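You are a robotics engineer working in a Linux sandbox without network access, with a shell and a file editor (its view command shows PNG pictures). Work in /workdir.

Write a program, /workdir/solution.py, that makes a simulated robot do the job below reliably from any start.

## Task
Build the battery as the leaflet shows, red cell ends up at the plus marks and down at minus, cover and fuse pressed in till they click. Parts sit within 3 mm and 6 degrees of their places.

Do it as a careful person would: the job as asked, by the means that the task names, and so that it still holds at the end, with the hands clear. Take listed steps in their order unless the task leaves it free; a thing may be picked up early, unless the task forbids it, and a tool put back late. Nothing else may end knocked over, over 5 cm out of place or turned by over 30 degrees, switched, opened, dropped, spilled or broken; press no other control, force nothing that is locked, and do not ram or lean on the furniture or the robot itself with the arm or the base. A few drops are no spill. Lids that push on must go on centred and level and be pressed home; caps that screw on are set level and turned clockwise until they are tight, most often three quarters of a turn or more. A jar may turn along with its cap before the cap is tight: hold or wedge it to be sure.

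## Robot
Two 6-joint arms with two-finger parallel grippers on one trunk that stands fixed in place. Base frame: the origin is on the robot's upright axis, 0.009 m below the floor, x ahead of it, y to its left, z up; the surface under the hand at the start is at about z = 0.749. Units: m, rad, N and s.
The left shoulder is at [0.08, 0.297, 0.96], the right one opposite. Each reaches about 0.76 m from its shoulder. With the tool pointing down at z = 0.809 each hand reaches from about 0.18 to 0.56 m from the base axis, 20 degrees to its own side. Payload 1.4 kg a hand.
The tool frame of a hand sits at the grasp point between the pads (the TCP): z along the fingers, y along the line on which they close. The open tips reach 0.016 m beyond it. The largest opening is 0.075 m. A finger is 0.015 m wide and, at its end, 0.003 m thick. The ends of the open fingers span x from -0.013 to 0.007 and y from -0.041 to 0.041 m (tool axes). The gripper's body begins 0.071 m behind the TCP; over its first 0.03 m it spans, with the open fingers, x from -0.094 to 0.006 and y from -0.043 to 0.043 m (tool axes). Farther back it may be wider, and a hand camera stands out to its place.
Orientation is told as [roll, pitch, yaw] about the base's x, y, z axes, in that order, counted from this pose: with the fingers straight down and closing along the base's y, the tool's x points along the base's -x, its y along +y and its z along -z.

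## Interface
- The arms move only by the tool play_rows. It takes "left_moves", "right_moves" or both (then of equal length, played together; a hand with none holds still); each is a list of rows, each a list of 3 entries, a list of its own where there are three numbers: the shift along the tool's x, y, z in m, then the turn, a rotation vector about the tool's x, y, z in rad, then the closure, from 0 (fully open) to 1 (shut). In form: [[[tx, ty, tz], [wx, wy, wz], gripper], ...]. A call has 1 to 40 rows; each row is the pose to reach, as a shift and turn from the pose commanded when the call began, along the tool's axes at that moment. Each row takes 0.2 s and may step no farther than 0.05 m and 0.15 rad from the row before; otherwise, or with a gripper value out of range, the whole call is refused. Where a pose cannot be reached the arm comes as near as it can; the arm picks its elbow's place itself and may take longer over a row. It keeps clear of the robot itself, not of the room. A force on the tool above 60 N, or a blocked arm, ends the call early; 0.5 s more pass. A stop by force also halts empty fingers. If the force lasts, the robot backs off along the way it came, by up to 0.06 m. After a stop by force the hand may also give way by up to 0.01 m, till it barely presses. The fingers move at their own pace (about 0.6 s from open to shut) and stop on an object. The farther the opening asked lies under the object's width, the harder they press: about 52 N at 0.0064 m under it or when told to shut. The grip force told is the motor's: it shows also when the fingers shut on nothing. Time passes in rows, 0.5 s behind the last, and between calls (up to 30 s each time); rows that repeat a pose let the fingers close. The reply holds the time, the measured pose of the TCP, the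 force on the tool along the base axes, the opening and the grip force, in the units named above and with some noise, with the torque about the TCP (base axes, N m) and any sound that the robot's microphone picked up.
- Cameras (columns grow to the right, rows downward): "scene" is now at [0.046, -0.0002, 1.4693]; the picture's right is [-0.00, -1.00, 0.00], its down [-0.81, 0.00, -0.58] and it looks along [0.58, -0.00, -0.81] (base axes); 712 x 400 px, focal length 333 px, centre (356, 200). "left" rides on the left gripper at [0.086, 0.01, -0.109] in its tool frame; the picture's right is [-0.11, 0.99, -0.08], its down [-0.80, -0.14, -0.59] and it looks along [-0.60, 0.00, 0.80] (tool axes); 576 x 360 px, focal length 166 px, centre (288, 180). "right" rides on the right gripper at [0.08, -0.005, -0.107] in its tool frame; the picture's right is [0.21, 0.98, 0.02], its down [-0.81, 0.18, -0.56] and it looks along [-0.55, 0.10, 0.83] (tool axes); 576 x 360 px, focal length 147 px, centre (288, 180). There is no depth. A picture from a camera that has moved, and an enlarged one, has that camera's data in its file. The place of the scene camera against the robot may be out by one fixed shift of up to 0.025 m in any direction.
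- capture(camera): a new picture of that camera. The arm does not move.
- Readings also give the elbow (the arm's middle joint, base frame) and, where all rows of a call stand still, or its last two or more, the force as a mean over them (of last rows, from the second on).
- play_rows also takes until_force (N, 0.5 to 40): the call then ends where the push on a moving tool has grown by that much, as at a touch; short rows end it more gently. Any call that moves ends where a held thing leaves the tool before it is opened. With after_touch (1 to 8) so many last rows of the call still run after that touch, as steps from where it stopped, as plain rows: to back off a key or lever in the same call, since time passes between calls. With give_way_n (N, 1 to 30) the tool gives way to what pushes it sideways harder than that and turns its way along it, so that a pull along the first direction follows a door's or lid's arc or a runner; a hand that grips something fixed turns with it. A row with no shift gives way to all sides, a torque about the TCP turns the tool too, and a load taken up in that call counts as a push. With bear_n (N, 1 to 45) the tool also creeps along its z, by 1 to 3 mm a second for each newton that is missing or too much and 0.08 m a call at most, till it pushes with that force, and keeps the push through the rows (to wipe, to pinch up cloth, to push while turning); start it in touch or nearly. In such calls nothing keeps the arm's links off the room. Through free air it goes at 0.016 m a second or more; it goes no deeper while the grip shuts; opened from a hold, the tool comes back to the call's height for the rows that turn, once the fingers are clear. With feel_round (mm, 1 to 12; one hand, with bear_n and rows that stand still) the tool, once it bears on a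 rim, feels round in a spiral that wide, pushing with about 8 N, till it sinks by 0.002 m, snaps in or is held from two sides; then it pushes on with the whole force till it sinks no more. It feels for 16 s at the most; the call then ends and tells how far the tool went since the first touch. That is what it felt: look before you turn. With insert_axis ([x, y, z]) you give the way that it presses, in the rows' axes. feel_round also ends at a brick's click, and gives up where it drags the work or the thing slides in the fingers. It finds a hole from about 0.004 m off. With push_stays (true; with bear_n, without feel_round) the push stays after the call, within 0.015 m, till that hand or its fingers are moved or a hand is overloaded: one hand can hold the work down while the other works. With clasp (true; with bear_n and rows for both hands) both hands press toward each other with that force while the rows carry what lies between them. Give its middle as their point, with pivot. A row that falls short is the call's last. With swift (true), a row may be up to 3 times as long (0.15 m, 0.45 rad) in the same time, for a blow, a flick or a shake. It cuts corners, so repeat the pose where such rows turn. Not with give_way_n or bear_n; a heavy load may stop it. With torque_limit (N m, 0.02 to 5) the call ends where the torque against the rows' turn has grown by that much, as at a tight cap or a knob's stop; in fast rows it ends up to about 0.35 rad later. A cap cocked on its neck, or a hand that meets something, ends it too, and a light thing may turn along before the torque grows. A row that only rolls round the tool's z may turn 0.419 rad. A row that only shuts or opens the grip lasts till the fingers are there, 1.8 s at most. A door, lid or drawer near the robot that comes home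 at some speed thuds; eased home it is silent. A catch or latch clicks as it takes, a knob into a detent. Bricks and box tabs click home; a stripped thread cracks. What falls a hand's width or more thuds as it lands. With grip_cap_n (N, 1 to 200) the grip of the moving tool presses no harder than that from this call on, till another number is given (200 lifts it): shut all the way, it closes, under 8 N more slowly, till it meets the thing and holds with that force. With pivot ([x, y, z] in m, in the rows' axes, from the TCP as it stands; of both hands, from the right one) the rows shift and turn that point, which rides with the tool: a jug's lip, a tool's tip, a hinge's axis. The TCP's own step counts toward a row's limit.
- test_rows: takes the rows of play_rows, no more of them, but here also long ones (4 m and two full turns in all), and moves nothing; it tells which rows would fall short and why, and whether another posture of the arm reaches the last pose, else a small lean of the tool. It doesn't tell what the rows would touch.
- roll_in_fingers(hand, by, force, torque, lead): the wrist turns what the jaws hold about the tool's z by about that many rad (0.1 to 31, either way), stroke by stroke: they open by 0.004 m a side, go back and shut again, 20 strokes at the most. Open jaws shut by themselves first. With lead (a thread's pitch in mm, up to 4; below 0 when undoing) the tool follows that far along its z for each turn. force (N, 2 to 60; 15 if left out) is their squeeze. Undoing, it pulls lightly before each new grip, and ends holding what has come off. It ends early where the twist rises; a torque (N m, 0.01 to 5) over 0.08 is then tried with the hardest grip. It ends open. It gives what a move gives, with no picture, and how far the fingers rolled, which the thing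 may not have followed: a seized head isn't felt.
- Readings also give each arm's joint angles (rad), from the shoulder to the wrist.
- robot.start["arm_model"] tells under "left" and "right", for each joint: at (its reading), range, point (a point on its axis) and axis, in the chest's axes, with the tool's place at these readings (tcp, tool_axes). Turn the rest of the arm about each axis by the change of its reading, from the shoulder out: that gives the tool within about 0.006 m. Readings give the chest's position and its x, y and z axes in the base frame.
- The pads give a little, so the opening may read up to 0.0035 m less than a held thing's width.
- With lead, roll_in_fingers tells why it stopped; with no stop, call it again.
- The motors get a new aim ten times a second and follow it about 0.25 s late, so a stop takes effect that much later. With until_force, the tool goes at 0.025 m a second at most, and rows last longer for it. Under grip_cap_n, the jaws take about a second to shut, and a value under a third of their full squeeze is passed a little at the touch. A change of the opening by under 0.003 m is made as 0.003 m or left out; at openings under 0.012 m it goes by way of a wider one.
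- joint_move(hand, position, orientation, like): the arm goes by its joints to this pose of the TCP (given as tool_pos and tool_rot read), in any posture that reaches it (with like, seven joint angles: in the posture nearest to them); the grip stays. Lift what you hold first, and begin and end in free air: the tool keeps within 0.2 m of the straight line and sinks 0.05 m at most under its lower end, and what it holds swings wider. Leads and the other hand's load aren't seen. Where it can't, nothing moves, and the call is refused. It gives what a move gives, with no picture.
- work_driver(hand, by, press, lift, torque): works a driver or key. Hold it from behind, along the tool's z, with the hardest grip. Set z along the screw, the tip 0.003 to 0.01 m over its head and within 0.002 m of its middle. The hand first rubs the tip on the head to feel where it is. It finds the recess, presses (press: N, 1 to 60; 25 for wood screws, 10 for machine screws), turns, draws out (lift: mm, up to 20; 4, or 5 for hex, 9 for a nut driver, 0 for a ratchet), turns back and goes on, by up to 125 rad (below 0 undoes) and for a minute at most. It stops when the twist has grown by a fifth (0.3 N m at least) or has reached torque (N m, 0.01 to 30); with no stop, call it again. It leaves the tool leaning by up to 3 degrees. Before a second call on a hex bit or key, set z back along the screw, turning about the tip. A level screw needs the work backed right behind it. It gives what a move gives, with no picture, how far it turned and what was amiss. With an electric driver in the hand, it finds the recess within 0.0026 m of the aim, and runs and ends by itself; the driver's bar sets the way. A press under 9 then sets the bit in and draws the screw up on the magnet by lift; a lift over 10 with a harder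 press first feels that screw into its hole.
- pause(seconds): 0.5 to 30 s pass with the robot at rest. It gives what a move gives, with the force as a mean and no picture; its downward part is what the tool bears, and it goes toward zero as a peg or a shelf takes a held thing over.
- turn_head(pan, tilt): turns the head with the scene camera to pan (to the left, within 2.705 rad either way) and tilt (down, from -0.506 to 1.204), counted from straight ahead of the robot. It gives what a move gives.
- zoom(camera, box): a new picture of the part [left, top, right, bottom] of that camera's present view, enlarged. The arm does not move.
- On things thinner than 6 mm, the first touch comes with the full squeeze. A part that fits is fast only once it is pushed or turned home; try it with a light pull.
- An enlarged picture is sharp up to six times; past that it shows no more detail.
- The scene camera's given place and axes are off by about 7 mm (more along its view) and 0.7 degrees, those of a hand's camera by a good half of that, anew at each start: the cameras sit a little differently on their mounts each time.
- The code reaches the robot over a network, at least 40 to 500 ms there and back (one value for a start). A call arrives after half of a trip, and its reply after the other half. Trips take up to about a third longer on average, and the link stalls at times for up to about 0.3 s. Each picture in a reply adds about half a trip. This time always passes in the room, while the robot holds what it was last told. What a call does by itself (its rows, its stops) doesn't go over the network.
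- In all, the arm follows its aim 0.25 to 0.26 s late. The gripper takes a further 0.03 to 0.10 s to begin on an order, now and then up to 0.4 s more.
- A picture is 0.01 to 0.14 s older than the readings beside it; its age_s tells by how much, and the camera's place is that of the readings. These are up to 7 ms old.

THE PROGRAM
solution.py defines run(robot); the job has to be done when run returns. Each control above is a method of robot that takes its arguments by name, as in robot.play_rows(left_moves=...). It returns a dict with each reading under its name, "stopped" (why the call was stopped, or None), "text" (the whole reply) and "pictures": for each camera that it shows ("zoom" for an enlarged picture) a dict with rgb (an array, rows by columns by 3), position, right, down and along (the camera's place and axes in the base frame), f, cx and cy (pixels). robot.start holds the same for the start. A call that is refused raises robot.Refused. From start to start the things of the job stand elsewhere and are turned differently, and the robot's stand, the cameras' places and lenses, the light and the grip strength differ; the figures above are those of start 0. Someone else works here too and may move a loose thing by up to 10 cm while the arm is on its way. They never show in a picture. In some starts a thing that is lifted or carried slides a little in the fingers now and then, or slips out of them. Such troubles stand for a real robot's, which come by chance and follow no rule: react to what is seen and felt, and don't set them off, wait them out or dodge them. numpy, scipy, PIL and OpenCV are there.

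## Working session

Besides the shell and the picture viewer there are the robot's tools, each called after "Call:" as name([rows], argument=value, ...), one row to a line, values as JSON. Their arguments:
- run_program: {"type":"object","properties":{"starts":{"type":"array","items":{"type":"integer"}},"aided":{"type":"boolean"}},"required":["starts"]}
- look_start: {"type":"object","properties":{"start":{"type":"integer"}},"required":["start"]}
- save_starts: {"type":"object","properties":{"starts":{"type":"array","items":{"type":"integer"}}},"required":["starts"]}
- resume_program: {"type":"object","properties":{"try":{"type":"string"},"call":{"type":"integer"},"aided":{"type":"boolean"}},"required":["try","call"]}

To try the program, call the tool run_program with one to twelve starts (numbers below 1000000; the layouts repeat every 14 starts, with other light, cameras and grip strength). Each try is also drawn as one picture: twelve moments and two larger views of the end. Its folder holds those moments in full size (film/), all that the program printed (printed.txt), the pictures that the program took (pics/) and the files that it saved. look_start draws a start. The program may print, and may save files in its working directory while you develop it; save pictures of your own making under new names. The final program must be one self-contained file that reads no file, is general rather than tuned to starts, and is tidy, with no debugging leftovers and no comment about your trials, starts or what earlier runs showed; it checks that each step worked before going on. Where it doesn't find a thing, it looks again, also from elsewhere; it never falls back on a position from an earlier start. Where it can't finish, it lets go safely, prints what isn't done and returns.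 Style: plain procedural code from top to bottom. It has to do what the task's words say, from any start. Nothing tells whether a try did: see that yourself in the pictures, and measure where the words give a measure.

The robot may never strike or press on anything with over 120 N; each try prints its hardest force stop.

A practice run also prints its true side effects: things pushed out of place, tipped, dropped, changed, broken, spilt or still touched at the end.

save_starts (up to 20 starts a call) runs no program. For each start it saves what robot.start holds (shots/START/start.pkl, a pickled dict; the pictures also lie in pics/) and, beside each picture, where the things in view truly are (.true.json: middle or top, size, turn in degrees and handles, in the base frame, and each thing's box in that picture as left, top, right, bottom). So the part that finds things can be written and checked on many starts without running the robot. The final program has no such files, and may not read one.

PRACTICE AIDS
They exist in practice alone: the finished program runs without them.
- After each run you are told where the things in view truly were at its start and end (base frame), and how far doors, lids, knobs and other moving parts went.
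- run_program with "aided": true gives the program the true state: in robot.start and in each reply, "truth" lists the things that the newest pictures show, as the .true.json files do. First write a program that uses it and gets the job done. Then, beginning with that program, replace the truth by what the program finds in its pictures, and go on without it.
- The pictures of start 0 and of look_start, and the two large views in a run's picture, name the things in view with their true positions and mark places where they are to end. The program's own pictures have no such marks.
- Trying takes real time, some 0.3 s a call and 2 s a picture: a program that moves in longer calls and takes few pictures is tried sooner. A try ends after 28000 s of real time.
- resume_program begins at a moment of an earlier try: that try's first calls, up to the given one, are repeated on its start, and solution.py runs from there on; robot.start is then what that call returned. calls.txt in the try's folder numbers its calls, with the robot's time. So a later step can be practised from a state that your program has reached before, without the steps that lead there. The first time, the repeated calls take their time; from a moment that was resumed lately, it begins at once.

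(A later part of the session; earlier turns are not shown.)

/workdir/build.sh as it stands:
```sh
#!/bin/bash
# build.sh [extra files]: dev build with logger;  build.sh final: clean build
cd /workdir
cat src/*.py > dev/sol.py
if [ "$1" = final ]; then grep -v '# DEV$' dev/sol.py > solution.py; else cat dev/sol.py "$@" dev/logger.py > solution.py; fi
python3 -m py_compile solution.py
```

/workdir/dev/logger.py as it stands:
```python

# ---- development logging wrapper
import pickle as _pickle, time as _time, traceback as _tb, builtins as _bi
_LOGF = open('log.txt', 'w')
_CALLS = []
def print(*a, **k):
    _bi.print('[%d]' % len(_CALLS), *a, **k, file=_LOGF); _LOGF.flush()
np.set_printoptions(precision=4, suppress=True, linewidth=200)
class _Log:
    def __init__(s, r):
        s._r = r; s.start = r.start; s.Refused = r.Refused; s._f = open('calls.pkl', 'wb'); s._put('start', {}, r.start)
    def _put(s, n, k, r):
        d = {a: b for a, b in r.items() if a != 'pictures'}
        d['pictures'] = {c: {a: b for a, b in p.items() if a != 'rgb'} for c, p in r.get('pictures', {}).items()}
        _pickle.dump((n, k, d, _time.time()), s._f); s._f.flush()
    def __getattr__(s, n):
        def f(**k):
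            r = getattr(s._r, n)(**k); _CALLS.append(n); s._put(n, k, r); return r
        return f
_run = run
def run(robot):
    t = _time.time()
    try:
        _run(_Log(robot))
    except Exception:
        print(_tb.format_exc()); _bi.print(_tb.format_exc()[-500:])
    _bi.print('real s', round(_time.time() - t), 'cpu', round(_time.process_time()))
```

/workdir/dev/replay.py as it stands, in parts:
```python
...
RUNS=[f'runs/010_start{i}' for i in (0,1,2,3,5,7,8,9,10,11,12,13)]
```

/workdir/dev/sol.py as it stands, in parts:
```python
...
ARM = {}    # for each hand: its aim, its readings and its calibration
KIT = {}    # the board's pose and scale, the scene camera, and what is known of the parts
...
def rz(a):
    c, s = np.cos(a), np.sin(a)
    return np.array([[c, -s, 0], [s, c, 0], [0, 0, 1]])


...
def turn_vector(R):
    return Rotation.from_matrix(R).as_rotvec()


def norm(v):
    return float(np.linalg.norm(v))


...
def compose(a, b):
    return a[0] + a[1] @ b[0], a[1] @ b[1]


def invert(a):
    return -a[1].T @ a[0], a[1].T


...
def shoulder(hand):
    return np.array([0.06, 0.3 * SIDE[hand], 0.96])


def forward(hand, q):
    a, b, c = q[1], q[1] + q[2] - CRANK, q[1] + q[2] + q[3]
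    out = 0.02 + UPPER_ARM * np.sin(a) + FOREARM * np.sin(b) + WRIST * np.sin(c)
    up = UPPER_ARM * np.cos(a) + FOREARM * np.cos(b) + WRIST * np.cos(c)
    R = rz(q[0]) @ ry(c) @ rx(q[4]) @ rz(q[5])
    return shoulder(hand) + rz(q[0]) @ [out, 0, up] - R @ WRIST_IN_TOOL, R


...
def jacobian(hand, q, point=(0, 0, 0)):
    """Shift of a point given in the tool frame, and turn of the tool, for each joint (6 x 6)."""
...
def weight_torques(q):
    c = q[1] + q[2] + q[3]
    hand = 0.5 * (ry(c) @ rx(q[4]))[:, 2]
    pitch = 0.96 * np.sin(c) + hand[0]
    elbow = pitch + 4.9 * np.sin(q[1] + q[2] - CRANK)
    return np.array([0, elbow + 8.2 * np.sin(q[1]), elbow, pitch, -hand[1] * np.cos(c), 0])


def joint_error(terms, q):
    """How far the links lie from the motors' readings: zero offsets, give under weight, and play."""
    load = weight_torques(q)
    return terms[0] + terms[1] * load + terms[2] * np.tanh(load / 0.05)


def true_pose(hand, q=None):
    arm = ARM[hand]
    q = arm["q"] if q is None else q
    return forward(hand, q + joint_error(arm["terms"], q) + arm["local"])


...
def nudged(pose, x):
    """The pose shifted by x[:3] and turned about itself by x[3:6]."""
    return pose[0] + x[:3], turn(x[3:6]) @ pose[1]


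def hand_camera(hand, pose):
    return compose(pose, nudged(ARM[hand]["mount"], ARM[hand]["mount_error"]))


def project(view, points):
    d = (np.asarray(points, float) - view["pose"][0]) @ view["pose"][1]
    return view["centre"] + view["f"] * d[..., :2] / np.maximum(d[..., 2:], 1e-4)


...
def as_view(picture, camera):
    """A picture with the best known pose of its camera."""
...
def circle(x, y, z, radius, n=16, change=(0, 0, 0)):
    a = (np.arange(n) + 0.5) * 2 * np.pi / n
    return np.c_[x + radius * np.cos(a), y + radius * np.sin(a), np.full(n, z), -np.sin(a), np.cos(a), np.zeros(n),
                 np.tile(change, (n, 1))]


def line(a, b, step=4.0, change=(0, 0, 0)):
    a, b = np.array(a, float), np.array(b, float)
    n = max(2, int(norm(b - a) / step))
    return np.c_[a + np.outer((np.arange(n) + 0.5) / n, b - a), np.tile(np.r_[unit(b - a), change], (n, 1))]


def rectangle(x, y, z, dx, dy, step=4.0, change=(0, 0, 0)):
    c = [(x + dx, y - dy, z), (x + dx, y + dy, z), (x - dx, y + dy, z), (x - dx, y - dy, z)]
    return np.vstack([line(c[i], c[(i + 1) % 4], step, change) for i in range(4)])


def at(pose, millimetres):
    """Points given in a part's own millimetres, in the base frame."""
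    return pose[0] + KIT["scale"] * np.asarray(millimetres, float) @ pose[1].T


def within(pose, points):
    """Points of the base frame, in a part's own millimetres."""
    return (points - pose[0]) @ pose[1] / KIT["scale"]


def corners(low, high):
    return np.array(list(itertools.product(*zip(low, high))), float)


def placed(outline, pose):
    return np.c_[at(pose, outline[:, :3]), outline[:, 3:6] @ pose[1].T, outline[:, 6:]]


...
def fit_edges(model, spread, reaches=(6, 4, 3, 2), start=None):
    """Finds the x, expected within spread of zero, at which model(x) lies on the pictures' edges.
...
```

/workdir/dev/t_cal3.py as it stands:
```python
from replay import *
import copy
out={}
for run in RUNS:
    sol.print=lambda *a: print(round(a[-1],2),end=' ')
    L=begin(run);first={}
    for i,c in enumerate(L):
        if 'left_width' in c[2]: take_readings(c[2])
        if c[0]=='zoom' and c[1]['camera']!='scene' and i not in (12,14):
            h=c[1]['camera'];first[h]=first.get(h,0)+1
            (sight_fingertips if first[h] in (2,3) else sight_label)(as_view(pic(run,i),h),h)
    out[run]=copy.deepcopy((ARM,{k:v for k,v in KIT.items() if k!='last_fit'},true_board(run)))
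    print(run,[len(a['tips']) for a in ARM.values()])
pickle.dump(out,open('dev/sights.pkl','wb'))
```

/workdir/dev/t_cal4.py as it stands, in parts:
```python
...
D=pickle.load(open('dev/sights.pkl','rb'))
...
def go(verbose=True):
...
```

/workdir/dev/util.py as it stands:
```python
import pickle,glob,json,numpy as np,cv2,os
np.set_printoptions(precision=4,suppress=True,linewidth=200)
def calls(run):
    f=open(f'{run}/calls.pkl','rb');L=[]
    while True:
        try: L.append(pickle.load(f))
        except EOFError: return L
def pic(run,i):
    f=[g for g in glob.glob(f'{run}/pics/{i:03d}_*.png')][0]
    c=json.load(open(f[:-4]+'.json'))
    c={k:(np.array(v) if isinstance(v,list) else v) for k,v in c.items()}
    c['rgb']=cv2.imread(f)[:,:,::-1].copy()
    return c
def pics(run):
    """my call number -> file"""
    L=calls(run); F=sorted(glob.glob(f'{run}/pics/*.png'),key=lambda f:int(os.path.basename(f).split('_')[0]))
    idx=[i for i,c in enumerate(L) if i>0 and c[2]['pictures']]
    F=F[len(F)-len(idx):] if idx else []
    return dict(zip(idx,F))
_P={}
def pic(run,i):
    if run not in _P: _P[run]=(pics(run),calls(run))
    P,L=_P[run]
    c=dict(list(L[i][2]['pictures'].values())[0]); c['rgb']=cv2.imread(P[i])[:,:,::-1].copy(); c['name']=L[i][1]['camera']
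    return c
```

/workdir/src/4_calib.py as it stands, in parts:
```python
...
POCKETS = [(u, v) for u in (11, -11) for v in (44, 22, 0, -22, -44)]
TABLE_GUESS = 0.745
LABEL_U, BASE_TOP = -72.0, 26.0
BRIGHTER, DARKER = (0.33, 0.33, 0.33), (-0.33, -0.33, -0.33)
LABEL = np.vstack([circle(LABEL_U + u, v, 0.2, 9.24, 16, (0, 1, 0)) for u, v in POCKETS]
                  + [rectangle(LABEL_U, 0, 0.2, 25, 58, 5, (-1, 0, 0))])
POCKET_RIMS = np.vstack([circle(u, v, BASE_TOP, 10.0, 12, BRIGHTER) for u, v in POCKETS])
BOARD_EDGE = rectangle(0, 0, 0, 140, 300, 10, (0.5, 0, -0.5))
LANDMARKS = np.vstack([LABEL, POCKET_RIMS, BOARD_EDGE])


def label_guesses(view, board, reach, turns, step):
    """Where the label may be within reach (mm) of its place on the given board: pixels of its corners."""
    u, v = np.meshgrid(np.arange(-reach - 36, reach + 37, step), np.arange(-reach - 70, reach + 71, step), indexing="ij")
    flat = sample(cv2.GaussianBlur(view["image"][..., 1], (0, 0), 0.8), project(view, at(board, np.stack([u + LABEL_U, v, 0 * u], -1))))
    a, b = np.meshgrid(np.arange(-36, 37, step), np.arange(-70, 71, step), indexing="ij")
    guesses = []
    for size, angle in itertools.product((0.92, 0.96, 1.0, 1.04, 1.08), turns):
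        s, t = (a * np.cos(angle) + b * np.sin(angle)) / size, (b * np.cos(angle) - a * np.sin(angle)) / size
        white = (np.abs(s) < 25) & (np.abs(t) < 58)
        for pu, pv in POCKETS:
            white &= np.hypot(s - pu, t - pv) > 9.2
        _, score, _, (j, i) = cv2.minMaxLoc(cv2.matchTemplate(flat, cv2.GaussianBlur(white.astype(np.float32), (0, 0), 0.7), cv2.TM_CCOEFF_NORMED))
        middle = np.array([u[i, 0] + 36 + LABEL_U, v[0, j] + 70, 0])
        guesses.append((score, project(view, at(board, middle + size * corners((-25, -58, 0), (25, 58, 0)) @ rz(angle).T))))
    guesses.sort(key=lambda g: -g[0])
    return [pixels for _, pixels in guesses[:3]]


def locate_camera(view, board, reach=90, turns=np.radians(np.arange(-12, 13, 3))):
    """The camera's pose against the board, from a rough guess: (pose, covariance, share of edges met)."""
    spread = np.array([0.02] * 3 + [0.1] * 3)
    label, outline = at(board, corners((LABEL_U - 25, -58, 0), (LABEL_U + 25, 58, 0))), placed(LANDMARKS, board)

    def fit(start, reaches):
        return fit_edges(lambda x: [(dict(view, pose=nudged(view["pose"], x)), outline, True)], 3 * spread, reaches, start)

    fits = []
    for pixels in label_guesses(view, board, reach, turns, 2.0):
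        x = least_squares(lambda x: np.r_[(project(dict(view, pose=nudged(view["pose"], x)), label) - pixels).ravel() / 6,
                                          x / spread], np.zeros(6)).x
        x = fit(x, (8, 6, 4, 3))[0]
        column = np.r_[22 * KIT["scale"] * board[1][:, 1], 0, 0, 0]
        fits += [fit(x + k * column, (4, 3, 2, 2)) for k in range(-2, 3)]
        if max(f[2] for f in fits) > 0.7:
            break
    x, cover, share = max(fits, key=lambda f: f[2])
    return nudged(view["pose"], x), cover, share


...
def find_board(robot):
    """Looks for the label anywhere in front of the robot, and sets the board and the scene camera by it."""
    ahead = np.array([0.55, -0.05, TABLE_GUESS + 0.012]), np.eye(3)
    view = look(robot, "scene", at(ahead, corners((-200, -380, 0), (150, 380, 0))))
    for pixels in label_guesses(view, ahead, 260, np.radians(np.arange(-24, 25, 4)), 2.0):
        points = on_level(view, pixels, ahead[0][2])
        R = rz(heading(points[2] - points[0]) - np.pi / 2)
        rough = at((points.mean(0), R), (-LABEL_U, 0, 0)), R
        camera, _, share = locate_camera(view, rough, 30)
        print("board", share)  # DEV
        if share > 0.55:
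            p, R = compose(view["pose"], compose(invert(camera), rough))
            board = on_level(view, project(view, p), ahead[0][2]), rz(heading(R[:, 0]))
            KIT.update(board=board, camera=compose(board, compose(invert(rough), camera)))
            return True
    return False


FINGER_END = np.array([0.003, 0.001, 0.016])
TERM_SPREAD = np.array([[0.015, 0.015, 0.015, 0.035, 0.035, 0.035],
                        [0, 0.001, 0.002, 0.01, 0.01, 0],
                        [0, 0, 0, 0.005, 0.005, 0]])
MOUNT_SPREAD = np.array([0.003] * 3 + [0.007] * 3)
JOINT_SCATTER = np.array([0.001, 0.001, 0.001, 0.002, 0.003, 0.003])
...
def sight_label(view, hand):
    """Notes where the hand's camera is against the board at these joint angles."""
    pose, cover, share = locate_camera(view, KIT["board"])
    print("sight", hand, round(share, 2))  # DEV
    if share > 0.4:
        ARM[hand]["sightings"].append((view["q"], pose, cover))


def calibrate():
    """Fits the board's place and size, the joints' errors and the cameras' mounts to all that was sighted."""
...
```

```bash
cd /workdir && cat > dev/t_cal5.py <<'EOF'
from t_cal4 import *
for run,(A,K,t) in D.items():
    for a in A.values(): a['tips']=[(e+[0.003,0,0],s) for e,s in a['tips']]
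sol.TERM_SPREAD[:]=[[0.03,0.02,0.02,0.04,0.04,0.05],[0,0.002,0.004,0.03,0.1,0],[0,0,0,0.0,0.02,0]]
go()
for run in RUNS[7:9]:
    A,K,t=D[run];ARM.update(copy.deepcopy(A));KIT.update(copy.deepcopy(K));calibrate()
    for h,a in ARM.items():
        print(h,(a['terms']*1000).round(0).ravel())
        for q,pose,cov in a['sightings']:
            c=hand_camera(h,true_pose(h,q));d=np.r_[c[0]-pose[0],turn_vector(c[1]@pose[1].T)@true_pose(h,q)[1]]*1000
            print(q.round(2),weight_torques(q)[3:5].round(2),d.round(1),(np.sqrt(cov[:3,:3].trace())*1000).round(1))
EOF
python3 dev/t_cal5.py
```

```text
_start0 [-0.1  6.4 -1.9  0.4  0.5] 4 [0.3 0.1 0.9 3.1 2.6 3.4 5.1 8.3 2.4] 1.05
_start1 [-5.9  2.5  0.1  0.3  0.3] 4 [0.7 0.5 0.6 1.3 4.6 7.8 7.2 2.5 2. ] 0.96
_start2 [ -5.8 -14.6  -3.9   0.1  -1.6] 4 [ 0.4  0.3  1.1  3.8  2.   7.8 10.7  8.7  2.3] 1.08
_start3 [ 5.8  3.2 -0.9  0.8  0.1] 5 [0.2 0.3 0.9 1.1 2.4 5.7 6.3 4.5 1.7] 0.79
_start5 [-1.7  0.7 -1.4  0.3  0.2] 4 [ 0.4  0.3  1.2  2.   2.6  7.9 10.   5.4  2.3] 0.96
_start7 [ 2.8 12.5 -1.6  0.2  1.8] 4 [ 0.7  0.7  1.2  1.3  4.5 10.8 10.6  3.5  2.8] 1.07
_start8 [-1.3 -5.1 -5.6  0.7 -0.5] 4 [0.3 0.4 0.4 1.7 2.7 4.6 5.1 5.3 3.1] 0.87
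_start9 [ 12.4 -17.4  -3.4   0.6  -1.5] 9 [0.8 0.9 1.  1.3 3.8 8.6 6.4 3.6 3.1] 0.98
start10 [-14.3 -18.9  -2.8   0.5  -2.5] 6 [ 0.5  0.5  1.1  1.3  3.9  8.6 10.3  4.3  2.5] 1.09
start11 [ 1.3  3.9 -4.4  0.6 -0.4] 5 [0.9 0.5 0.6 0.4 4.7 8.7 6.4 2.3 0.9] 0.96
start12 [ 4.1 15.2 -2.1  1.   1.4] 2 [0.3 0.2 0.9 1.3 3.2 2.4 0.6 3.3 2.8] 0.77
start13 [-0.8  7.2 -1.3  0.6  0.9] 5 [0.4 0.5 1.3 0.9 3.1 7.7 8.2 3.8 2.4] 0.92
err mean [-0.28 -0.36 -2.42  0.51 -0.11] std [ 6.4  10.83  1.57  0.24  1.23] res [0.58 0.56 1.06 1.87 3.75 7.89 8.02 5.09 2.6 ]
[[ 0.9 -7.6  5.   0.   2.6  4.8]
 [ 0.   0.5  0.7 12.8 10.   0. ]
 [ 0.   0.   0.   0.   5.1  0. ]]
[[26.8  5.1  6.6 32.7 17.  48.2]
 [ 0.   0.3  1.3  4.2 28.   0. ]
 [ 0.   0.   0.   0.   7.3  0. ]]
[ 0.9  0.4  2.4  1.9 -5.7  0.4]
[-0.   0.   1.8  2.7 -7.5 -0.1]
[3.  2.4 3.2 3.2 4.1 2.3]
left [-13. -17.   5. -78.  35.  -3.  -0.   1.  -0.  -1. -33.   0.   0.   0.   0.   0.  18.   0.]
[-0.65  0.31  1.71  0.83  0.02 -0.55] [ 0.42 -0.01] [ 1.   0.2 -0.4  7.4  0.9  2.2] 1.1
[-0.67  0.63  1.31  0.61  0.02 -0.87] [ 0.81 -0.01] [ 1.5 -0.7  0.4 -1.2 -3.5 -3. ] 0.9
[-0.4   0.18  1.37  1.08 -0.01 -0.  ] [0.7 0. ] [-0.9  1.1 -2.3 -5.8 -0.2 -1.3] 1.1
[-0.41  0.47  1.49  0.78  0.45  0.8 ] [ 0.55 -0.2 ] [-0.9 -0.1 -1.1  0.6  1.2 -1.6] 0.9
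[-0.52  0.47  1.59  0.38 -0.01 -0.02] [0.94 0.  ] [-0.7 -0.6 -0.3  2.6 -1.9 -1.6] 0.6
[-0.74  0.57  1.41  0.96  0.02 -1.24] [ 0.29 -0.01] [ 0.   0.8  2.3 -0.2  5.9  3. ] 1.3
right [-40.  -6.  10. -24.   2.  17.   0.   0.  -0.  13.  51.  -0.   0.   0.  -0.   0.  -4.  -0.]
[-0.51  0.07  1.75  1.32 -0.   -0.71] [0.01 0.  ] [-1.   0.4 -0.2  7.7  4.   0.5] 3.5
[ 0.36  0.02  2.26  0.86 -0.01  0.17] [-0.    0.01] [-0.9  2.3 -0.9  3.1 -6.3  0.5] 1.7
[ 0.43  0.27  1.84  1.03  0.   -0.57] [ 0. -0.] [ 0.6 -1.4  0.  -4.7 -1.5 -6. ] 1.7
[ 0.64  0.32  1.69  0.83 -0.02  0.55] [0.43 0.01] [ 0.4  1.8  1.  -1.9  2.   3.8] 1.2
[ 0.66  0.64  1.29  0.63 -0.02  0.87] [0.81 0.01] [0.4 0.7 1.2 1.8 2.8 4.9] 1.0
[ 0.39  0.19  1.37  1.08 -0.   -0.  ] [0.7 0. ] [ 2.3 -3.4  0.2  2.7  4.   3.7] 2.0
[ 0.4   0.47  1.49  0.77 -0.45 -0.8 ] [0.57 0.2 ] [ 0.6  0.3 -0.7 -3.5 -1.8  1.6] 0.6
[ 0.49  0.7   1.21  1.49  0.31 -0.57] [-0.36 -0.15] [ 1.  -2.3 -0.1 -6.  -5.  -8.8] 1.5
[0.52 0.47 1.58 0.39 0.01 0.02] [ 0.94 -0.01] [-0.2  0.1  1.4 -1.4  3.2  4.9] 0.6
left [-41.  -5.   5. -14. -12.  15.   0.   0.  -0.  15.  -5.  -0.   0.   0.  -0.   0.  13.   0.]
[0.51 0.07 1.75 1.32 0.01 0.71] [-0.01 -0.  ] [-2.7 -1.7  2.1 -9.7  4.1 -1.6] 1.6
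[-0.42  0.27  1.83  1.03  0.01  0.58] [ 0. -0.] [ 1.1  0.3 -1.2 10.6 -6.3  6.9] 1.3
[-0.64  0.31  1.71  0.83  0.02 -0.55] [ 0.43 -0.01] [ 0.1  0.5 -1.6  7.1 -4.5  1.5] 1.2
[-0.66  0.63  1.3   0.62  0.02 -0.87] [ 0.82 -0.01] [ 0.7 -0.8  0.9 -4.1  1.3 -4.1] 1.1
[-0.4   0.18  1.37  1.07 -0.    0.  ] [0.71 0.  ] [ 0.1  3.8 -2.7 -2.3 -0.7 -3.6] 1.6
[-0.41  0.47  1.48  0.79  0.46  0.8 ] [ 0.55 -0.2 ] [ 0.7 -0.  -1.8  2.8 -2.6 -2.6] 1.0
[-0.52  0.48  1.58  0.39 -0.01 -0.02] [0.94 0.  ] [-0.5 -0.2 -1.5  6.9 -4.5 -5.3] 0.7
[-0.74  0.57  1.42  0.95  0.02 -1.24] [ 0.29 -0.01] [ 0.2 -0.7  2.4 -2.7  3.   1. ] 1.3
right [-55.  -1.   7.  78. -13.  -2.  -0.   0.   3.  17.  63.   0.   0.  -0.   0.   0.  -8.  -0.]
[-0.51  0.07  1.76  1.32  0.   -0.71] [-0. -0.] [-1.9  0.1  2.5  7.2  0.6  2.5] 1.9
[ 0.42  0.27  1.83  1.04  0.   -0.58] [ 0. -0.] [-0.2 -0.5  0.5 -4.9  3.3 -5.7] 1.7
[ 0.64  0.31  1.71  0.83 -0.02  0.55] [0.42 0.01] [-0.3 -0.2 -0.3 -5.1 -3.  -0.7] 1.7
[ 0.66  0.63  1.3   0.6  -0.01  0.87] [0.83 0.  ] [-0.1 -0.4  0.1  1.  -0.   1.6] 1.0
[ 0.39  0.18  1.38  1.08 -0.   -0.01] [0.7 0. ] [ 4.4 -2.9  1.8  2.5 10.3  4.7] 3.1
[ 0.41  0.47  1.48  0.79 -0.45 -0.8 ] [0.56 0.2 ] [ 0.9  0.7 -1.2 -5.4 -1.5  3.5] 0.7
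[ 0.49  0.69  1.23  1.44  0.31 -0.56] [-0.3  -0.15] [ 2.8 -0.5  0.8 -8.   1.5 -8.8] 2.2
[0.52 0.47 1.58 0.39 0.01 0.01] [ 0.94 -0.  ] [-0.  -0.1  3.1 -0.8  8.4  3.9] 0.7
[ 0.74  0.57  1.42  0.95 -0.01  1.24] [0.3  0.01] [-0.5 -0.3 -0.  -7.5  0.8 -0.6] 1.5
```

```bash
cd /workdir && cat > dev/x.py <<'EOF'
from replay import *
for r in RUNS:
    L=calls(r)
    print(r[-7:],L[0][2]['chest position'],L[0][2]['chest axes'][0],L[0][2]['chest axes'][2],L[-1][2]['chest position'],L[-1][2]['chest axes'][0],L[0][2]['arm_model']['left']['tcp'],L[0][2]['left_tool_pos'])
print(L[0][2]['arm_model']['left'])
EOF
python3 dev/x.py
```

```text
_start0 [0.0002, 0.0001, 0.9601] [1.0, -0.0004, 0.0] [0.0, 0.0, 1.0] [0.0002, 0.0001, 0.9601] [1.0, 0.0, 0.0] [0.2979, 0.2658, 0.0201] [0.298, 0.2657, 0.9801]
_start1 [0.0002, -0.0002, 0.9599] [1.0, -0.0002, 0.0] [0.0, 0.0, 1.0] [0.0002, -0.0002, 0.9599] [1.0, 0.0, 0.0] [0.35, 0.1912, 0.0092] [0.3499, 0.1912, 0.9692]
_start2 [-0.0001, -0.0, 0.9602] [1.0, 0.0003, 0.0] [0.0, 0.0, 1.0] [-0.0001, -0.0, 0.9602] [1.0, 0.0, 0.0] [0.3115, 0.2492, 0.0038] [0.3113, 0.2493, 0.9638]
_start3 [-0.0001, -0.0001, 0.96] [1.0, 0.0, 0.0] [0.0, 0.0, 1.0] [-0.0001, -0.0001, 0.96] [1.0, 0.0, 0.0] [0.3233, 0.2292, 0.0364] [0.3233, 0.2292, 0.9965]
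_start5 [0.0001, 0.0001, 0.9599] [1.0, -0.0003, 0.0] [0.0, 0.0, 1.0] [0.0001, 0.0001, 0.9599] [1.0, 0.0, 0.0] [0.2924, 0.1649, 0.0372] [0.2924, 0.1649, 0.9971]
_start7 [-0.0001, -0.0001, 0.9601] [1.0, 0.0, 0.0] [0.0, 0.0, 1.0] [-0.0001, -0.0001, 0.9601] [1.0, 0.0, 0.0] [0.3261, 0.2263, 0.055] [0.3261, 0.2263, 1.0152]
_start8 [-0.0, 0.0001, 0.9601] [1.0, 0.0, 0.0] [0.0, 0.0, 1.0] [-0.0, 0.0001, 0.9601] [1.0, 0.0, 0.0] [0.3359, 0.2513, 0.0058] [0.3361, 0.2513, 0.9658]
_start9 [0.0, -0.0, 0.9601] [1.0, 0.0001, 0.0] [0.0, 0.0, 1.0] [0.0, -0.0, 0.9601] [1.0, 0.0, 0.0] [0.279, 0.1799, 0.0602] [0.279, 0.1799, 1.0202]
start10 [-0.0001, 0.0001, 0.96] [1.0, 0.0, 0.0] [0.0, 0.0, 1.0] [-0.0001, 0.0001, 0.96] [1.0, 0.0, 0.0] [0.33, 0.2247, 0.0666] [0.3298, 0.2249, 1.0267]
start11 [0.0, -0.0001, 0.96] [1.0, 0.0, 0.0] [0.0, 0.0, 1.0] [0.0, -0.0001, 0.96] [1.0, 0.0, 0.0] [0.2976, 0.148, 0.0173] [0.2975, 0.148, 0.9774]
start12 [-0.0001, 0.0001, 0.9599] [1.0, -0.0002, 0.0] [0.0, 0.0, 1.0] [-0.0001, 0.0001, 0.9599] [1.0, 0.0, 0.0] [0.3083, 0.129, 0.0133] [0.3085, 0.1289, 0.9733]
start13 [-0.0, -0.0, 0.9599] [1.0, 0.0, 0.0] [0.0, 0.0, 1.0] [-0.0, -0.0, 0.9599] [1.0, 0.0, 0.0] [0.2819, 0.1861, 0.0687] [0.2821, 0.1861, 1.0286]
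{'at': [0.41521, 0.06824, 0.00017, 1.55771, 1.50098, 1.5865, 0.40474], 'range': [[-2.58309, 3.01942], [-1.53589, 2.05949], [0.0, 0.0], [0.03491, 3.05433], [-1.53589, 1.53589], [0.03491, 3.10669], [-2.05949, 2.05949]], 'point': [[0.06, 0.3, -0.0409], [0.0783, 0.2919, 0.0], [0.0783, 0.2919, 0.0], [0.0948, 0.2846, 0.2634], [0.3216, 0.1846, 0.3098], [0.3588, 0.1683, 0.2364], [0.3233, 0.1845, 0.2005]], 'axis': [[0.0, 0.0, -1.0], [0.4034, 0.915, 0.0], [0.0, 0.0, 0.0], [0.4034, 0.915, 0.0], [0.4034, 0.915, 0.0], [0.9149, -0.4033, 0.0147], [-0.0197, -0.0084, 0.9998]], 'slides': [False, False, False, False, False, False, False], 'tcp': [0.2819, 0.1861, 0.0687], 'tool_axes': [[-0.9998, 0.0104, -0.0196], [0.0102, 0.9999, 0.0086], [0.0197, 0.0084, -0.9998]]}
```

```bash
cd /workdir && cat > dev/t_cal6.py <<'EOF'
from t_cal4 import *
for run,(A,K,t) in D.items():
    for a in A.values(): a['tips']=[(e+[0.0015,0,-0.001],s) for e,s in a['tips']]
TS=np.array([[0.03,0.02,0.02,0.04,0.04,0.05],[0,0.002,0.004,0.03,0.1,0],[0,0,0,0.0,0.01,0]])
X=[]
for run,(A,K,t) in D.items():
    ARM.update(copy.deepcopy(A));KIT.update(copy.deepcopy(K));calibrate()
    origin=KIT['board'][0]
    arm_spread=np.r_[TS.ravel(),MOUNT_SPREAD,0,0.02,0.02,0.02,0.02,0]
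    spread=np.r_[0.03,0.03,0.03,0.05,0.05,arm_spread,arm_spread]
    W={h:[np.linalg.inv(np.linalg.cholesky(1*c+(lambda J:J@J.T)(jacobian(h,q,a['mount'][0])*JOINT_SCATTER))) for q,_,c in a['sightings']] for h,a in ARM.items()}
    def cor(pose,x): return origin + x[:3] + (1 + x[4]) * rz(x[3]) @ (pose[0] - origin), rz(x[3]) @ pose[1]
    def misses(y):
        x,out=y*spread,[y]
        for (hand,arm),own in zip(ARM.items(),x[5:].reshape(2,-1)):
            mount=nudged(arm['mount'],own[18:24]);S=(shoulder(hand),np.eye(3));T=compose(nudged(S,own[24:]),invert(S))
            for (q,pose,_),w in zip(arm['sightings'],W[hand]):
                a,b=compose(T,compose(forward(hand,q+joint_error(own[:18].reshape(3,6),q)),mount)),cor(pose,x)
                out.append(w@np.r_[a[0]-b[0],turn_vector(a[1]@b[1].T)])
            out+=[(project({"pose": mount, "f": 1, "centre": 0}, end) - seen) / 0.002 for end, seen in arm["tips"]]
        return np.concatenate(out)
    r=least_squares(misses,least_squares(misses,np.zeros(len(spread))).x,loss='cauchy',f_scale=4)
    x=r.x*spread;X+=list(x[5:].reshape(2,-1)*1000)
    print(run[-7:],np.median(np.abs(r.fun[len(x):])).round(2),((KIT['scale']*1000*(1+x[4])-t[1])*100).round(2),X[-2][[0,25,26,27,28]].round(1),X[-1][[0,25,26,27,28]].round(1))
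print(np.mean(X,0).round(1).reshape(-1,6));print(np.std(X,0).round(1).reshape(-1,6))
EOF
python3 dev/t_cal6.py
```

```text
_start0 0.64 0.11 [  6.7   1.9   3.    3.1 -14.7] [ 10.6  -0.9  -4.1   3.2 -27.6]
_start1 0.59 0.05 [ 4.1  3.9  3.  10.  -5.9] [ -3.4  -2.7  -3.5   4.8 -19.5]
_start2 0.51 0.27 [-26.4   4.8   0.   -2.3 -18.7] [-38.   -4.6  -1.3  -3.1 -19.2]
_start3 0.56 0.4 [  3.2   1.7   1.3   2.4 -10.3] [  5.8  -1.2  -1.5  -2.7 -17. ]
_start5 0.63 0.14 [ 15.    2.4   0.7   0.4 -19.8] [  0.5  -2.5  -1.3   0.4 -14.7]
_start7 0.68 0.08 [ 27.1   5.1   3.    9.  -18.5] [ 25.9  -4.8  -3.3   0.7 -21.4]
_start8 0.53 0.2 [-15.9   0.8   3.4   4.3  -8.5] [-18.6  -0.3  -4.    0.7 -20.5]
_start9 0.5 0.2 [-26.2   4.6   2.9   7.4 -15.7] [-38.2  -3.2  -3.5  -3.4 -18.9]
start10 0.57 0.14 [-49.4   2.4   3.5   0.3 -22.7] [-50.   -1.9  -4.4  -0.2 -16. ]
start11 0.57 0.25 [ 3.3  4.7  2.   8.5 -7.2] [  8.1  -3.5  -2.5   6.7 -26.5]
start12 0.34 0.59 [ 26.3   0.1   1.4  12.4 -10.6] [ 33.5   0.1  -1.3  -4.  -24. ]
start13 0.55 0.13 [ 25.1   1.7   3.5  17.2 -12.4] [ 11.8  -1.1  -3.5  -5.  -11.3]
[[ -2.5   4.8  -2.1   2.    2.2   3.3]
 [  0.    0.2   2.    8.2  37.5   0. ]
 [  0.    0.    0.    0.   -0.2   0. ]
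 [ -1.1   0.4   0.6   3.6  -4.4   1. ]
 [  0.    0.3  -0.3   3.  -16.7   0. ]]
[[24.3  8.5  9.4 34.8 19.7 50. ]
 [ 0.   0.4  1.9  3.5 17.   0. ]
 [ 0.   0.   0.   0.   2.8  0. ]
 [ 3.   2.4  3.3  3.7  4.4  3.2]
 [ 0.   3.   2.8  5.5  5.7  0. ]]
```

```bash
cd /workdir && cat > dev/t_geo1.py <<'EOF'
from t_cal4 import *
names='pu pv pz pr ppitch lu lv ldu ldv dr bfront bback tu tv'.split()
def land(g):
    pu,pv,pz,pr,pp,lu,lv,ldu,ldv,dr,bf,bb,tu,tv=g
    return np.vstack([circle(LABEL_U+u,v,0.2,9.24+dr,16,(0,1,0)) for u,v in POCKETS]+[rectangle(LABEL_U,0,0.2,25,58,5,(-1,0,0))*1+0]
      +[circle(u*(1+pp/22)+pu,v*(1+pp/22)+pv,BASE_TOP+pz,10+pr,12,BRIGHTER) for u,v in POCKETS]
      +[line((-140-bf,300,0),(-140-bf,-300,0),10,(.5,0,-.5)),line((140+bb,-300,0),(140+bb,300,0),10,(.5,0,-.5))]
      +[rectangle(0,0,BASE_TOP,23.5,56.5,4)*[1+tu/23.5,1+tv/56.5,1,1,1,1,1,1,1]+[pu,pv,pz,0,0,0,0,0,0]])
Hs=0;bs=0;best=(0,None)
for run,(A,K,t) in D.items():
    ARM.update(copy.deepcopy(A));KIT.update(copy.deepcopy(K));L=calls(run);H1=0;b1=0
    for i,c in enumerate(L):
        if c[0]=='zoom' and c[1]['camera']!='scene' and i>14:
            h=c[1]['camera'];v=as_view(pic(run,i),h)
            m=[s for s in ARM[h]['sightings'] if norm(s[0]-v['q'])<1e-6 and np.sqrt(s[2][:3,:3].trace())<0.0015]
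            if not m: continue
            x,cov,sh=fit_edges(lambda x:[(dict(v,pose=nudged(m[0][1],x)),placed(land(x[6:]),KIT['board']),True)],[.02]*3+[.1]*3+[3]*14,(3,2,2))
            H=np.linalg.inv(cov[6:,6:]);H1=H1+H-np.eye(14)/9;b1=b1+H@x[6:]
            res=v['f']/norm(m[0][1][0]-KIT['board'][0])
            if res>best[0] and sh>0.8: best=res,run,i
    Hs=Hs+H1;bs=bs+b1;print(run[-7:],np.linalg.solve(H1+np.eye(14)/9,b1).round(2))
print(dict(zip(names,np.linalg.solve(Hs+np.eye(14)/9,bs).round(2).tolist())),best)
EOF
python3 dev/t_geo1.py
```

```text
_start0 [ 0.05 -0.28 -0.52  0.09 -0.01  0.    0.    0.    0.   -0.18 -0.17 -3.5   0.02  0.13]
_start1 [ 0.01 -0.1  -0.28  0.42 -0.01  0.    0.    0.    0.   -0.01 -0.12 -2.2   0.    0.05]
_start2 [ 0.   -0.13 -0.4   0.28 -0.03  0.    0.    0.    0.   -0.08 -0.19 -2.76  0.02  0.04]
_start3 [ 0.11 -0.74 -0.71 -0.13  0.01  0.    0.    0.    0.   -0.09 -0.34 -1.91  0.08  0.56]
_start5 [ 0.17 -0.29 -0.48  0.31 -0.    0.    0.    0.    0.   -0.03 -0.03 -2.3  -0.01  0.25]
_start7 [-0.02 -0.16 -0.47  0.14  0.01  0.    0.    0.    0.   -0.16 -0.24 -3.11  0.02  0.01]
_start8 [ 0.41 -0.52 -0.69  0.23  0.03  0.    0.    0.    0.   -0.   -0.17 -2.26  0.15  0.37]
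_start9 [ 0.12 -0.54 -0.56  0.09  0.02  0.    0.    0.    0.   -0.1  -0.22 -1.76  0.1  -0.04]
start10 [ 0.27 -0.69 -0.79  0.06 -0.    0.    0.    0.    0.   -0.06 -0.31 -2.33  0.12  0.74]
start11 [ 0.03 -0.33 -0.52  0.15  0.01  0.    0.    0.    0.   -0.08 -0.14 -2.25 -0.04  0.19]
start12 [-0.02 -0.21 -0.45  0.2  -0.01  0.    0.    0.    0.   -0.15 -0.08 -2.7  -0.05 -0.08]
start13 [ 0.3  -0.5  -0.68  0.08  0.03  0.    0.    0.    0.   -0.07 -0.16 -1.99  0.06  0.01]
{'pu': 0.15, 'pv': -0.38, 'pz': -0.55, 'pr': 0.16, 'ppitch': 0.0, 'lu': 0.0, 'lv': 0.0, 'ldu': 0.0, 'ldv': 0.0, 'dr': -0.08, 'bfront': -0.16, 'bback': -2.37, 'tu': 0.04, 'tv': 0.19} (2297.6416339996613, 'runs/010_start13', 24)
```

```bash
cd /workdir && python3 - <<'EOF'
s=open('src/4_calib.py').read()
s=s.replace('-72.0, 26.0','-72.0, 25.5').replace('0.2, 9.24, 16','0.2, 9.18, 16').replace('BASE_TOP, 10.0, 12','BASE_TOP, 10.15, 12')
s=s.replace('BOARD_EDGE = rectangle(0, 0, 0, 140, 300, 10, (0.5, 0, -0.5))','BOARD_EDGE = line((-140, 300, 0), (-140, -300, 0), 10, (0, 0, -1))')
s=s.replace('LANDMARKS = np.vstack([LABEL, POCKET_RIMS, BOARD_EDGE])','LANDMARKS = np.vstack([LABEL, POCKET_RIMS, rectangle(0, 0, BASE_TOP, 23.5, 56.5, 5, DARKER), BOARD_EDGE])')
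open('src/4_calib.py','w').write(s)
EOF
./build.sh dev/survey2.py; python3 dev/t_cal3.py >/dev/null; python3 dev/t_cal6.py | tail -14; python3 - <<'EOF'
import sys; sys.path.insert(0,'dev')
from util import *
a=pic('runs/010_start13',24)['rgb'];b=pic('runs/010_start10',24)['rgb']
cv2.imwrite('a.png',cv2.resize(np.hstack([a,b])[:,:,::-1],None,fx=1.6,fy=1.6,interpolation=cv2.INTER_CUBIC))
EOF
```

```text
start10 0.4 -0.24 [-43.9  -0.2   2.8   2.4 -14.2] [-52.    0.4  -3.4  -4.5  -2.8]
start11 0.46 -0.1 [ 7.8  2.   2.2  8.8 -5. ] [ 12.2  -2.   -2.9   5.4 -19.4]
start12 0.37 -0.19 [ 33.8  -3.6  -1.9  12.9 -13.1] [ 36.1   2.7   1.2   3.7 -21.1]
start13 0.49 -0.25 [28.5 -1.3 -1.4 13.5 -9.2] [17.6  0.4  1.1  3.3 -8.2]
[[  1.   -0.5   5.3  -1.2   4.2   2.7]
 [  0.    0.2   2.2  10.3  39.8   0. ]
 [  0.    0.    0.    0.   -0.1   0. ]
 [ -1.    0.1   0.8   1.4  -5.7   0.2]
 [  0.   -0.1  -0.2   3.  -10.3   0. ]]
[[24.8  6.5  7.9 37.2 19.7 49.9]
 [ 0.   0.4  1.6  2.7 18.5  0. ]
 [ 0.   0.   0.   0.   2.9  0. ]
 [ 3.1  2.4  3.3  3.3  4.4  2.8]
 [ 0.   2.   1.5  5.6  4.9  0. ]]
```

View /workdir/a.png

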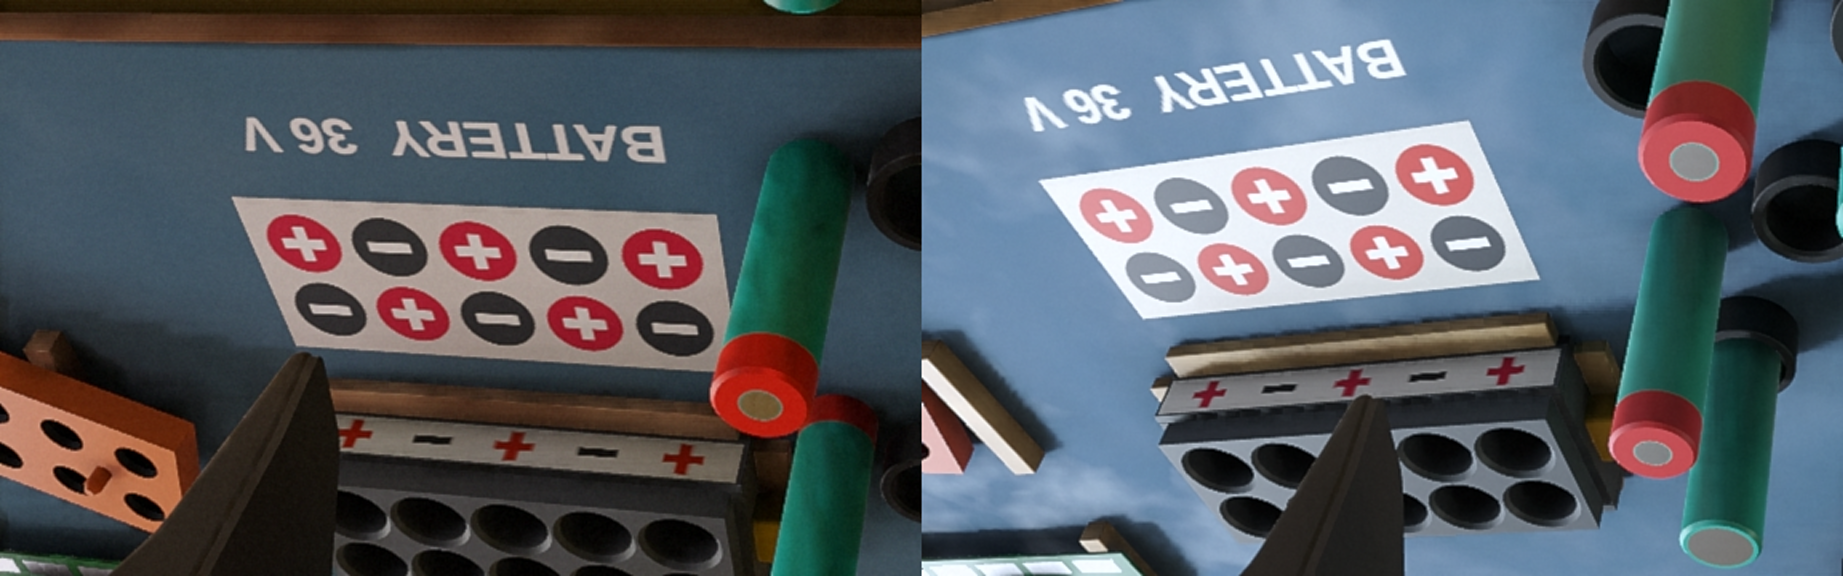

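```bash
cd /workdir && python3 - <<'EOF'
s=open('src/4_calib.py').read()
a=s.index('POCKET_RIMS =');b=s.index('def label_guesses')
s=s[:a]+'''POCKET_RIMS = np.vstack([circle(u, v, BASE_TOP, 10.5, 16, BRIGHTER) for u, v in POCKETS])
BASE_EDGE = rectangle(0, 0, BASE_TOP, 23.5, 56.5, 4, DARKER)
BOARD_EDGE = line((-140.2, 300, 0), (-140.2, -300, 0), 10, (0, 0, -1))


def landmarks(view):
    """The board's outlines. Of the pockets' rims only the near halves are sharp; the far ones show a chamfer."""
    near = np.cross(within(KIT["board"], view["pose"][0]) - POCKET_RIMS[:, :3], POCKET_RIMS[:, 3:6])[:, 2] > 0
    return np.vstack([LABEL, POCKET_RIMS[near], BASE_EDGE, BOARD_EDGE])


'''+s[b:]
s=s.replace('-72.0, 25.5','-72.0, 26.0')
s=s.replace('def locate_camera(view, board, reach=90,','def locate_camera(view, reach=90,').replace('''    label, outline = at(board, corners((LABEL_U - 25, -58, 0), (LABEL_U + 25, 58, 0))), placed(LANDMARKS, board)''','''    board = KIT["board"]
    label, outline = at(board, corners((LABEL_U - 25, -58, 0), (LABEL_U + 25, 58, 0))), placed(landmarks(view), board)''')
s=s.replace('rough = at((points','rough = KIT["board"] = at((points').replace('locate_camera(view, rough, 30)','locate_camera(view, 30)').replace('locate_camera(view, KIT["board"])','locate_camera(view)')
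s=s.replace('FINGER_END = np.array([0.003, 0.001, 0.016])','FINGER_END = np.array([0.005, 0.001, 0.0153])')
open('src/4_calib.py','w').write(s)
s=open('dev/t_cal6.py').read().replace('[0.0015,0,-0.001]','[0,0,0]');open('dev/t_cal6.py','w').write(s)
s=open('dev/t_geo1.py').read()
s=s.replace("def land(g):","def land(g,v0):").replace("land(x[6:])","land(x[6:],v)").replace("10+pr,12,BRIGHTER) for","10.5+pr,16,BRIGHTER)[np.cross(within(KIT['board'],v0['pose'][0]),circle(0,0,0,1)[:,3:6])[:,2]>0] for").replace(",line((140+bb,-300,0),(140+bb,300,0),10,(.5,0,-.5))","").replace("23.5,56.5,4)","23.5,56.5,4,DARKER)").replace(";print(run[-7:],np.linalg.solve(H1+np.eye(14)/9,b1).round(2))",";print(np.linalg.solve(H1+np.eye(14)/9,b1)[:4].round(2),end='')")
open('dev/t_geo1.py','w').write(s)
EOF
./build.sh dev/survey2.py; python3 dev/t_cal3.py | cut -c1-110; python3 dev/t_cal6.py | tail -14; python3 dev/t_geo1.py
```

```text
0.9 0.4 0.53 0.11 0.53 0.86 0.89 0.83 0.83 0.11 0.81 0.81 0.24 0.7 0.82 0.84 0.83 0.83 0.52 0.83 0.79 runs/010
0.87 0.22 0.65 0.11 0.64 0.78 0.86 0.8 0.78 0.16 0.78 0.71 0.45 0.74 0.82 0.8 0.86 0.86 0.7 0.89 0.78 runs/010
0.91 0.44 0.49 0.15 0.55 0.78 0.77 0.85 0.89 0.2 0.8 0.75 0.25 0.68 0.86 0.84 0.92 0.97 0.49 0.86 0.77 runs/01
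0.89 0.67 0.28 0.16 0.55 0.67 0.86 0.89 0.85 0.12 0.86 0.71 0.7 0.28 0.73 0.85 0.81 0.78 0.71 0.42 0.1 runs/01
0.9 0.82 0.37 0.13 0.82 0.82 0.89 0.96 0.94 0.3 0.95 0.78 0.78 0.51 0.76 0.89 0.9 0.94 0.73 0.87 0.73 runs/010
0.88 0.63 0.77 0.65 0.65 0.95 0.87 0.92 0.87 0.13 0.91 0.81 0.69 0.69 0.82 0.88 0.85 0.87 0.84 0.3 0.3 runs/01
0.25 0.86 0.8 0.72 0.12 0.87 0.81 0.81 0.89 0.45 0.46 0.9 0.77 0.37 0.77 0.83 0.83 0.81 0.8 0.72 0.15 0.67 run
0.89 0.31 0.55 0.15 0.17 0.74 0.85 0.94 0.96 0.14 0.85 0.81 0.68 0.6 0.79 0.73 0.8 0.78 0.76 0.73 0.2 runs/010
0.87 0.8 0.62 0.16 0.83 0.83 0.87 0.95 0.86 0.13 0.99 0.81 0.09 0.74 0.86 0.9 0.84 0.79 0.77 0.79 0.64 runs/01
0.83 0.35 0.62 0.18 0.28 0.66 0.77 0.79 0.87 0.1 0.74 0.71 0.5 0.49 0.68 0.77 0.79 0.66 0.7 0.51 0.6 runs/010_
0.86 0.19 0.16 0.17 0.14 0.22 0.81 0.83 0.17 0.17 0.29 0.82 0.71 0.63 0.84 0.79 0.84 0.37 0.73 0.37 0.14 runs/
0.89 0.28 0.15 0.15 0.66 0.89 0.85 0.81 0.89 0.32 0.8 0.76 0.55 0.54 0.77 0.85 0.81 0.82 0.53 0.76 0.64 runs/0
start10 0.43 -0.37 [-42.9  -1.2   2.    2.6 -19.6] [-55.    1.2  -2.4  -7.5  -3.2]
start11 0.3 0.01 [  9.3   1.4   0.4   6.8 -10. ] [  9.9  -1.6  -1.    0.9 -23.2]
start12 0.32 0.22 [ 31.4  -3.6  -3.2  13.8 -16.6] [ 30.6   2.9   2.7   0.8 -20.7]
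start13 0.4 -0.33 [ 31.7  -2.6  -3.2  14.3 -15.7] [15.7  1.3  2.9 -1.5 -8.3]
[[ -0.3   0.5   7.8  -5.1   4.5   2.3]
 [  0.    0.4   1.9  11.1  25.8   0. ]
 [  0.    0.    0.    0.    1.3   0. ]
 [ -0.7   0.    1.2   0.6  -4.8   0.5]
 [  0.   -0.1  -0.2   2.2 -13.7   0. ]]
[[24.5  6.7  8.9 36.8 19.4 49.5]
 [ 0.   0.3  1.7  2.8 17.1  0. ]
 [ 0.   0.   0.   0.   2.6  0. ]
 [ 3.   2.5  3.2  3.4  4.5  2.9]
 [ 0.   2.   1.5  6.2  4.9  0. ]]
[ 0.14 -0.31 -0.65 -0.57][ 0.1  -0.21 -0.43 -0.24][ 0.12 -0.31 -0.59 -0.39][ 0.02 -0.23 -0.46 -0.41][ 0.17 -0.21 -0.53 -0.29][ 0.03 -0.26 -0.53 -0.42][ 0.22 -0.37 -0.51 -0.22][ 0.07 -0.47 -0.61 -0.5 ][ 0.27 -0.9  -0.97 -0.53][-0.   -0.51 -0.62 -0.53][-0.46 -0.23 -0.57 -0.72][ 0.15 -0.33 -0.56 -0.34]{'pu': 0.12, 'pv': -0.37, 'pz': -0.58, 'pr': -0.42, 'ppitch': -0.01, 'lu': 0.0, 'lv': 0.0, 'ldu': 0.0, 'ldv': 0.0, 'dr': -0.08, 'bfront': -0.16, 'bback': 0.0, 'tu': 0.04, 'tv': 0.37} (2299.8551961762164, 'runs/010_start13', 24)
```

```bash
cd /workdir && sed -i 's/0\.2, 9\.18, 16/0.7, 9.18, 16/; s/LABEL_U, 0, 0\.2, 25/LABEL_U, 0, 0.7, 25/; s/BASE_TOP, 10.5, 16/BASE_TOP, 10.2, 16/; s/(-140.2, 300, 0), (-140.2, -300, 0)/(-140.2, 300, 0.4), (-140.2, -300, 0.4)/' src/4_calib.py && ./build.sh dev/survey2.py && python3 - <<'EOF'
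s=open('dev/t_geo1.py').read()
s=s.replace("0.2,9.24","0.7,9.18").replace("rectangle(LABEL_U,0,0.2,25,58","rectangle(LABEL_U,0,0.7,25+ldu,58+ldv").replace("10.5+pr","10.2+pr").replace("+[pu,pv,pz,0","+[lu,lv,pz,0").replace("300,0)","300,0.4)")
s=s.replace("H1=H1+H","HH[h]=HH[h]+np.c_[H-np.eye(14)/9,H@x[6:]];H1=H1+H").replace("Hs=0;","HH={'left':0,'right':0};Hs=0;")+"for h,m in HH.items(): print(h,np.linalg.solve(m[:,:14]+np.eye(14)/9,m[:,14]).round(2))\n"
open('dev/t_geo1.py','w').write(s)
EOF
python3 dev/t_geo1.py
```

```text
[ 0.17 -0.32  0.04 -0.27][ 0.11 -0.27  0.15  0.05][ 0.2  -0.31 -0.04 -0.11][ 0.1  -0.41  0.09 -0.16][ 0.18 -0.24  0.01 -0.05][ 0.2  -0.33  0.05 -0.13][ 0.16 -0.36  0.11  0.04][ 0.11 -0.27  0.12 -0.14][ 0.24 -0.48 -0.   -0.1 ][-0.09 -0.39  0.03 -0.36][-0.38 -0.27 -0.01 -0.4 ][ 0.2  -0.38  0.02 -0.11]{'pu': 0.14, 'pv': -0.35, 'pz': 0.04, 'pr': -0.13, 'ppitch': 0.04, 'lu': 0.26, 'lv': -0.32, 'ldu': 0.09, 'ldv': 0.12, 'dr': -0.0, 'bfront': -0.06, 'bback': 0.0, 'tu': 0.14, 'tv': 0.29} (2299.8551961762164, 'runs/010_start13', 24)
left [ 0.21 -0.4   0.03 -0.02  0.06  0.28 -0.37  0.09  0.12  0.03 -0.04  0.    0.11  0.26]
right [ 0.09 -0.43  0.03 -0.29  0.03  0.33 -0.19  0.1   0.12 -0.03 -0.07  0.    0.23  0.4 ]
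```

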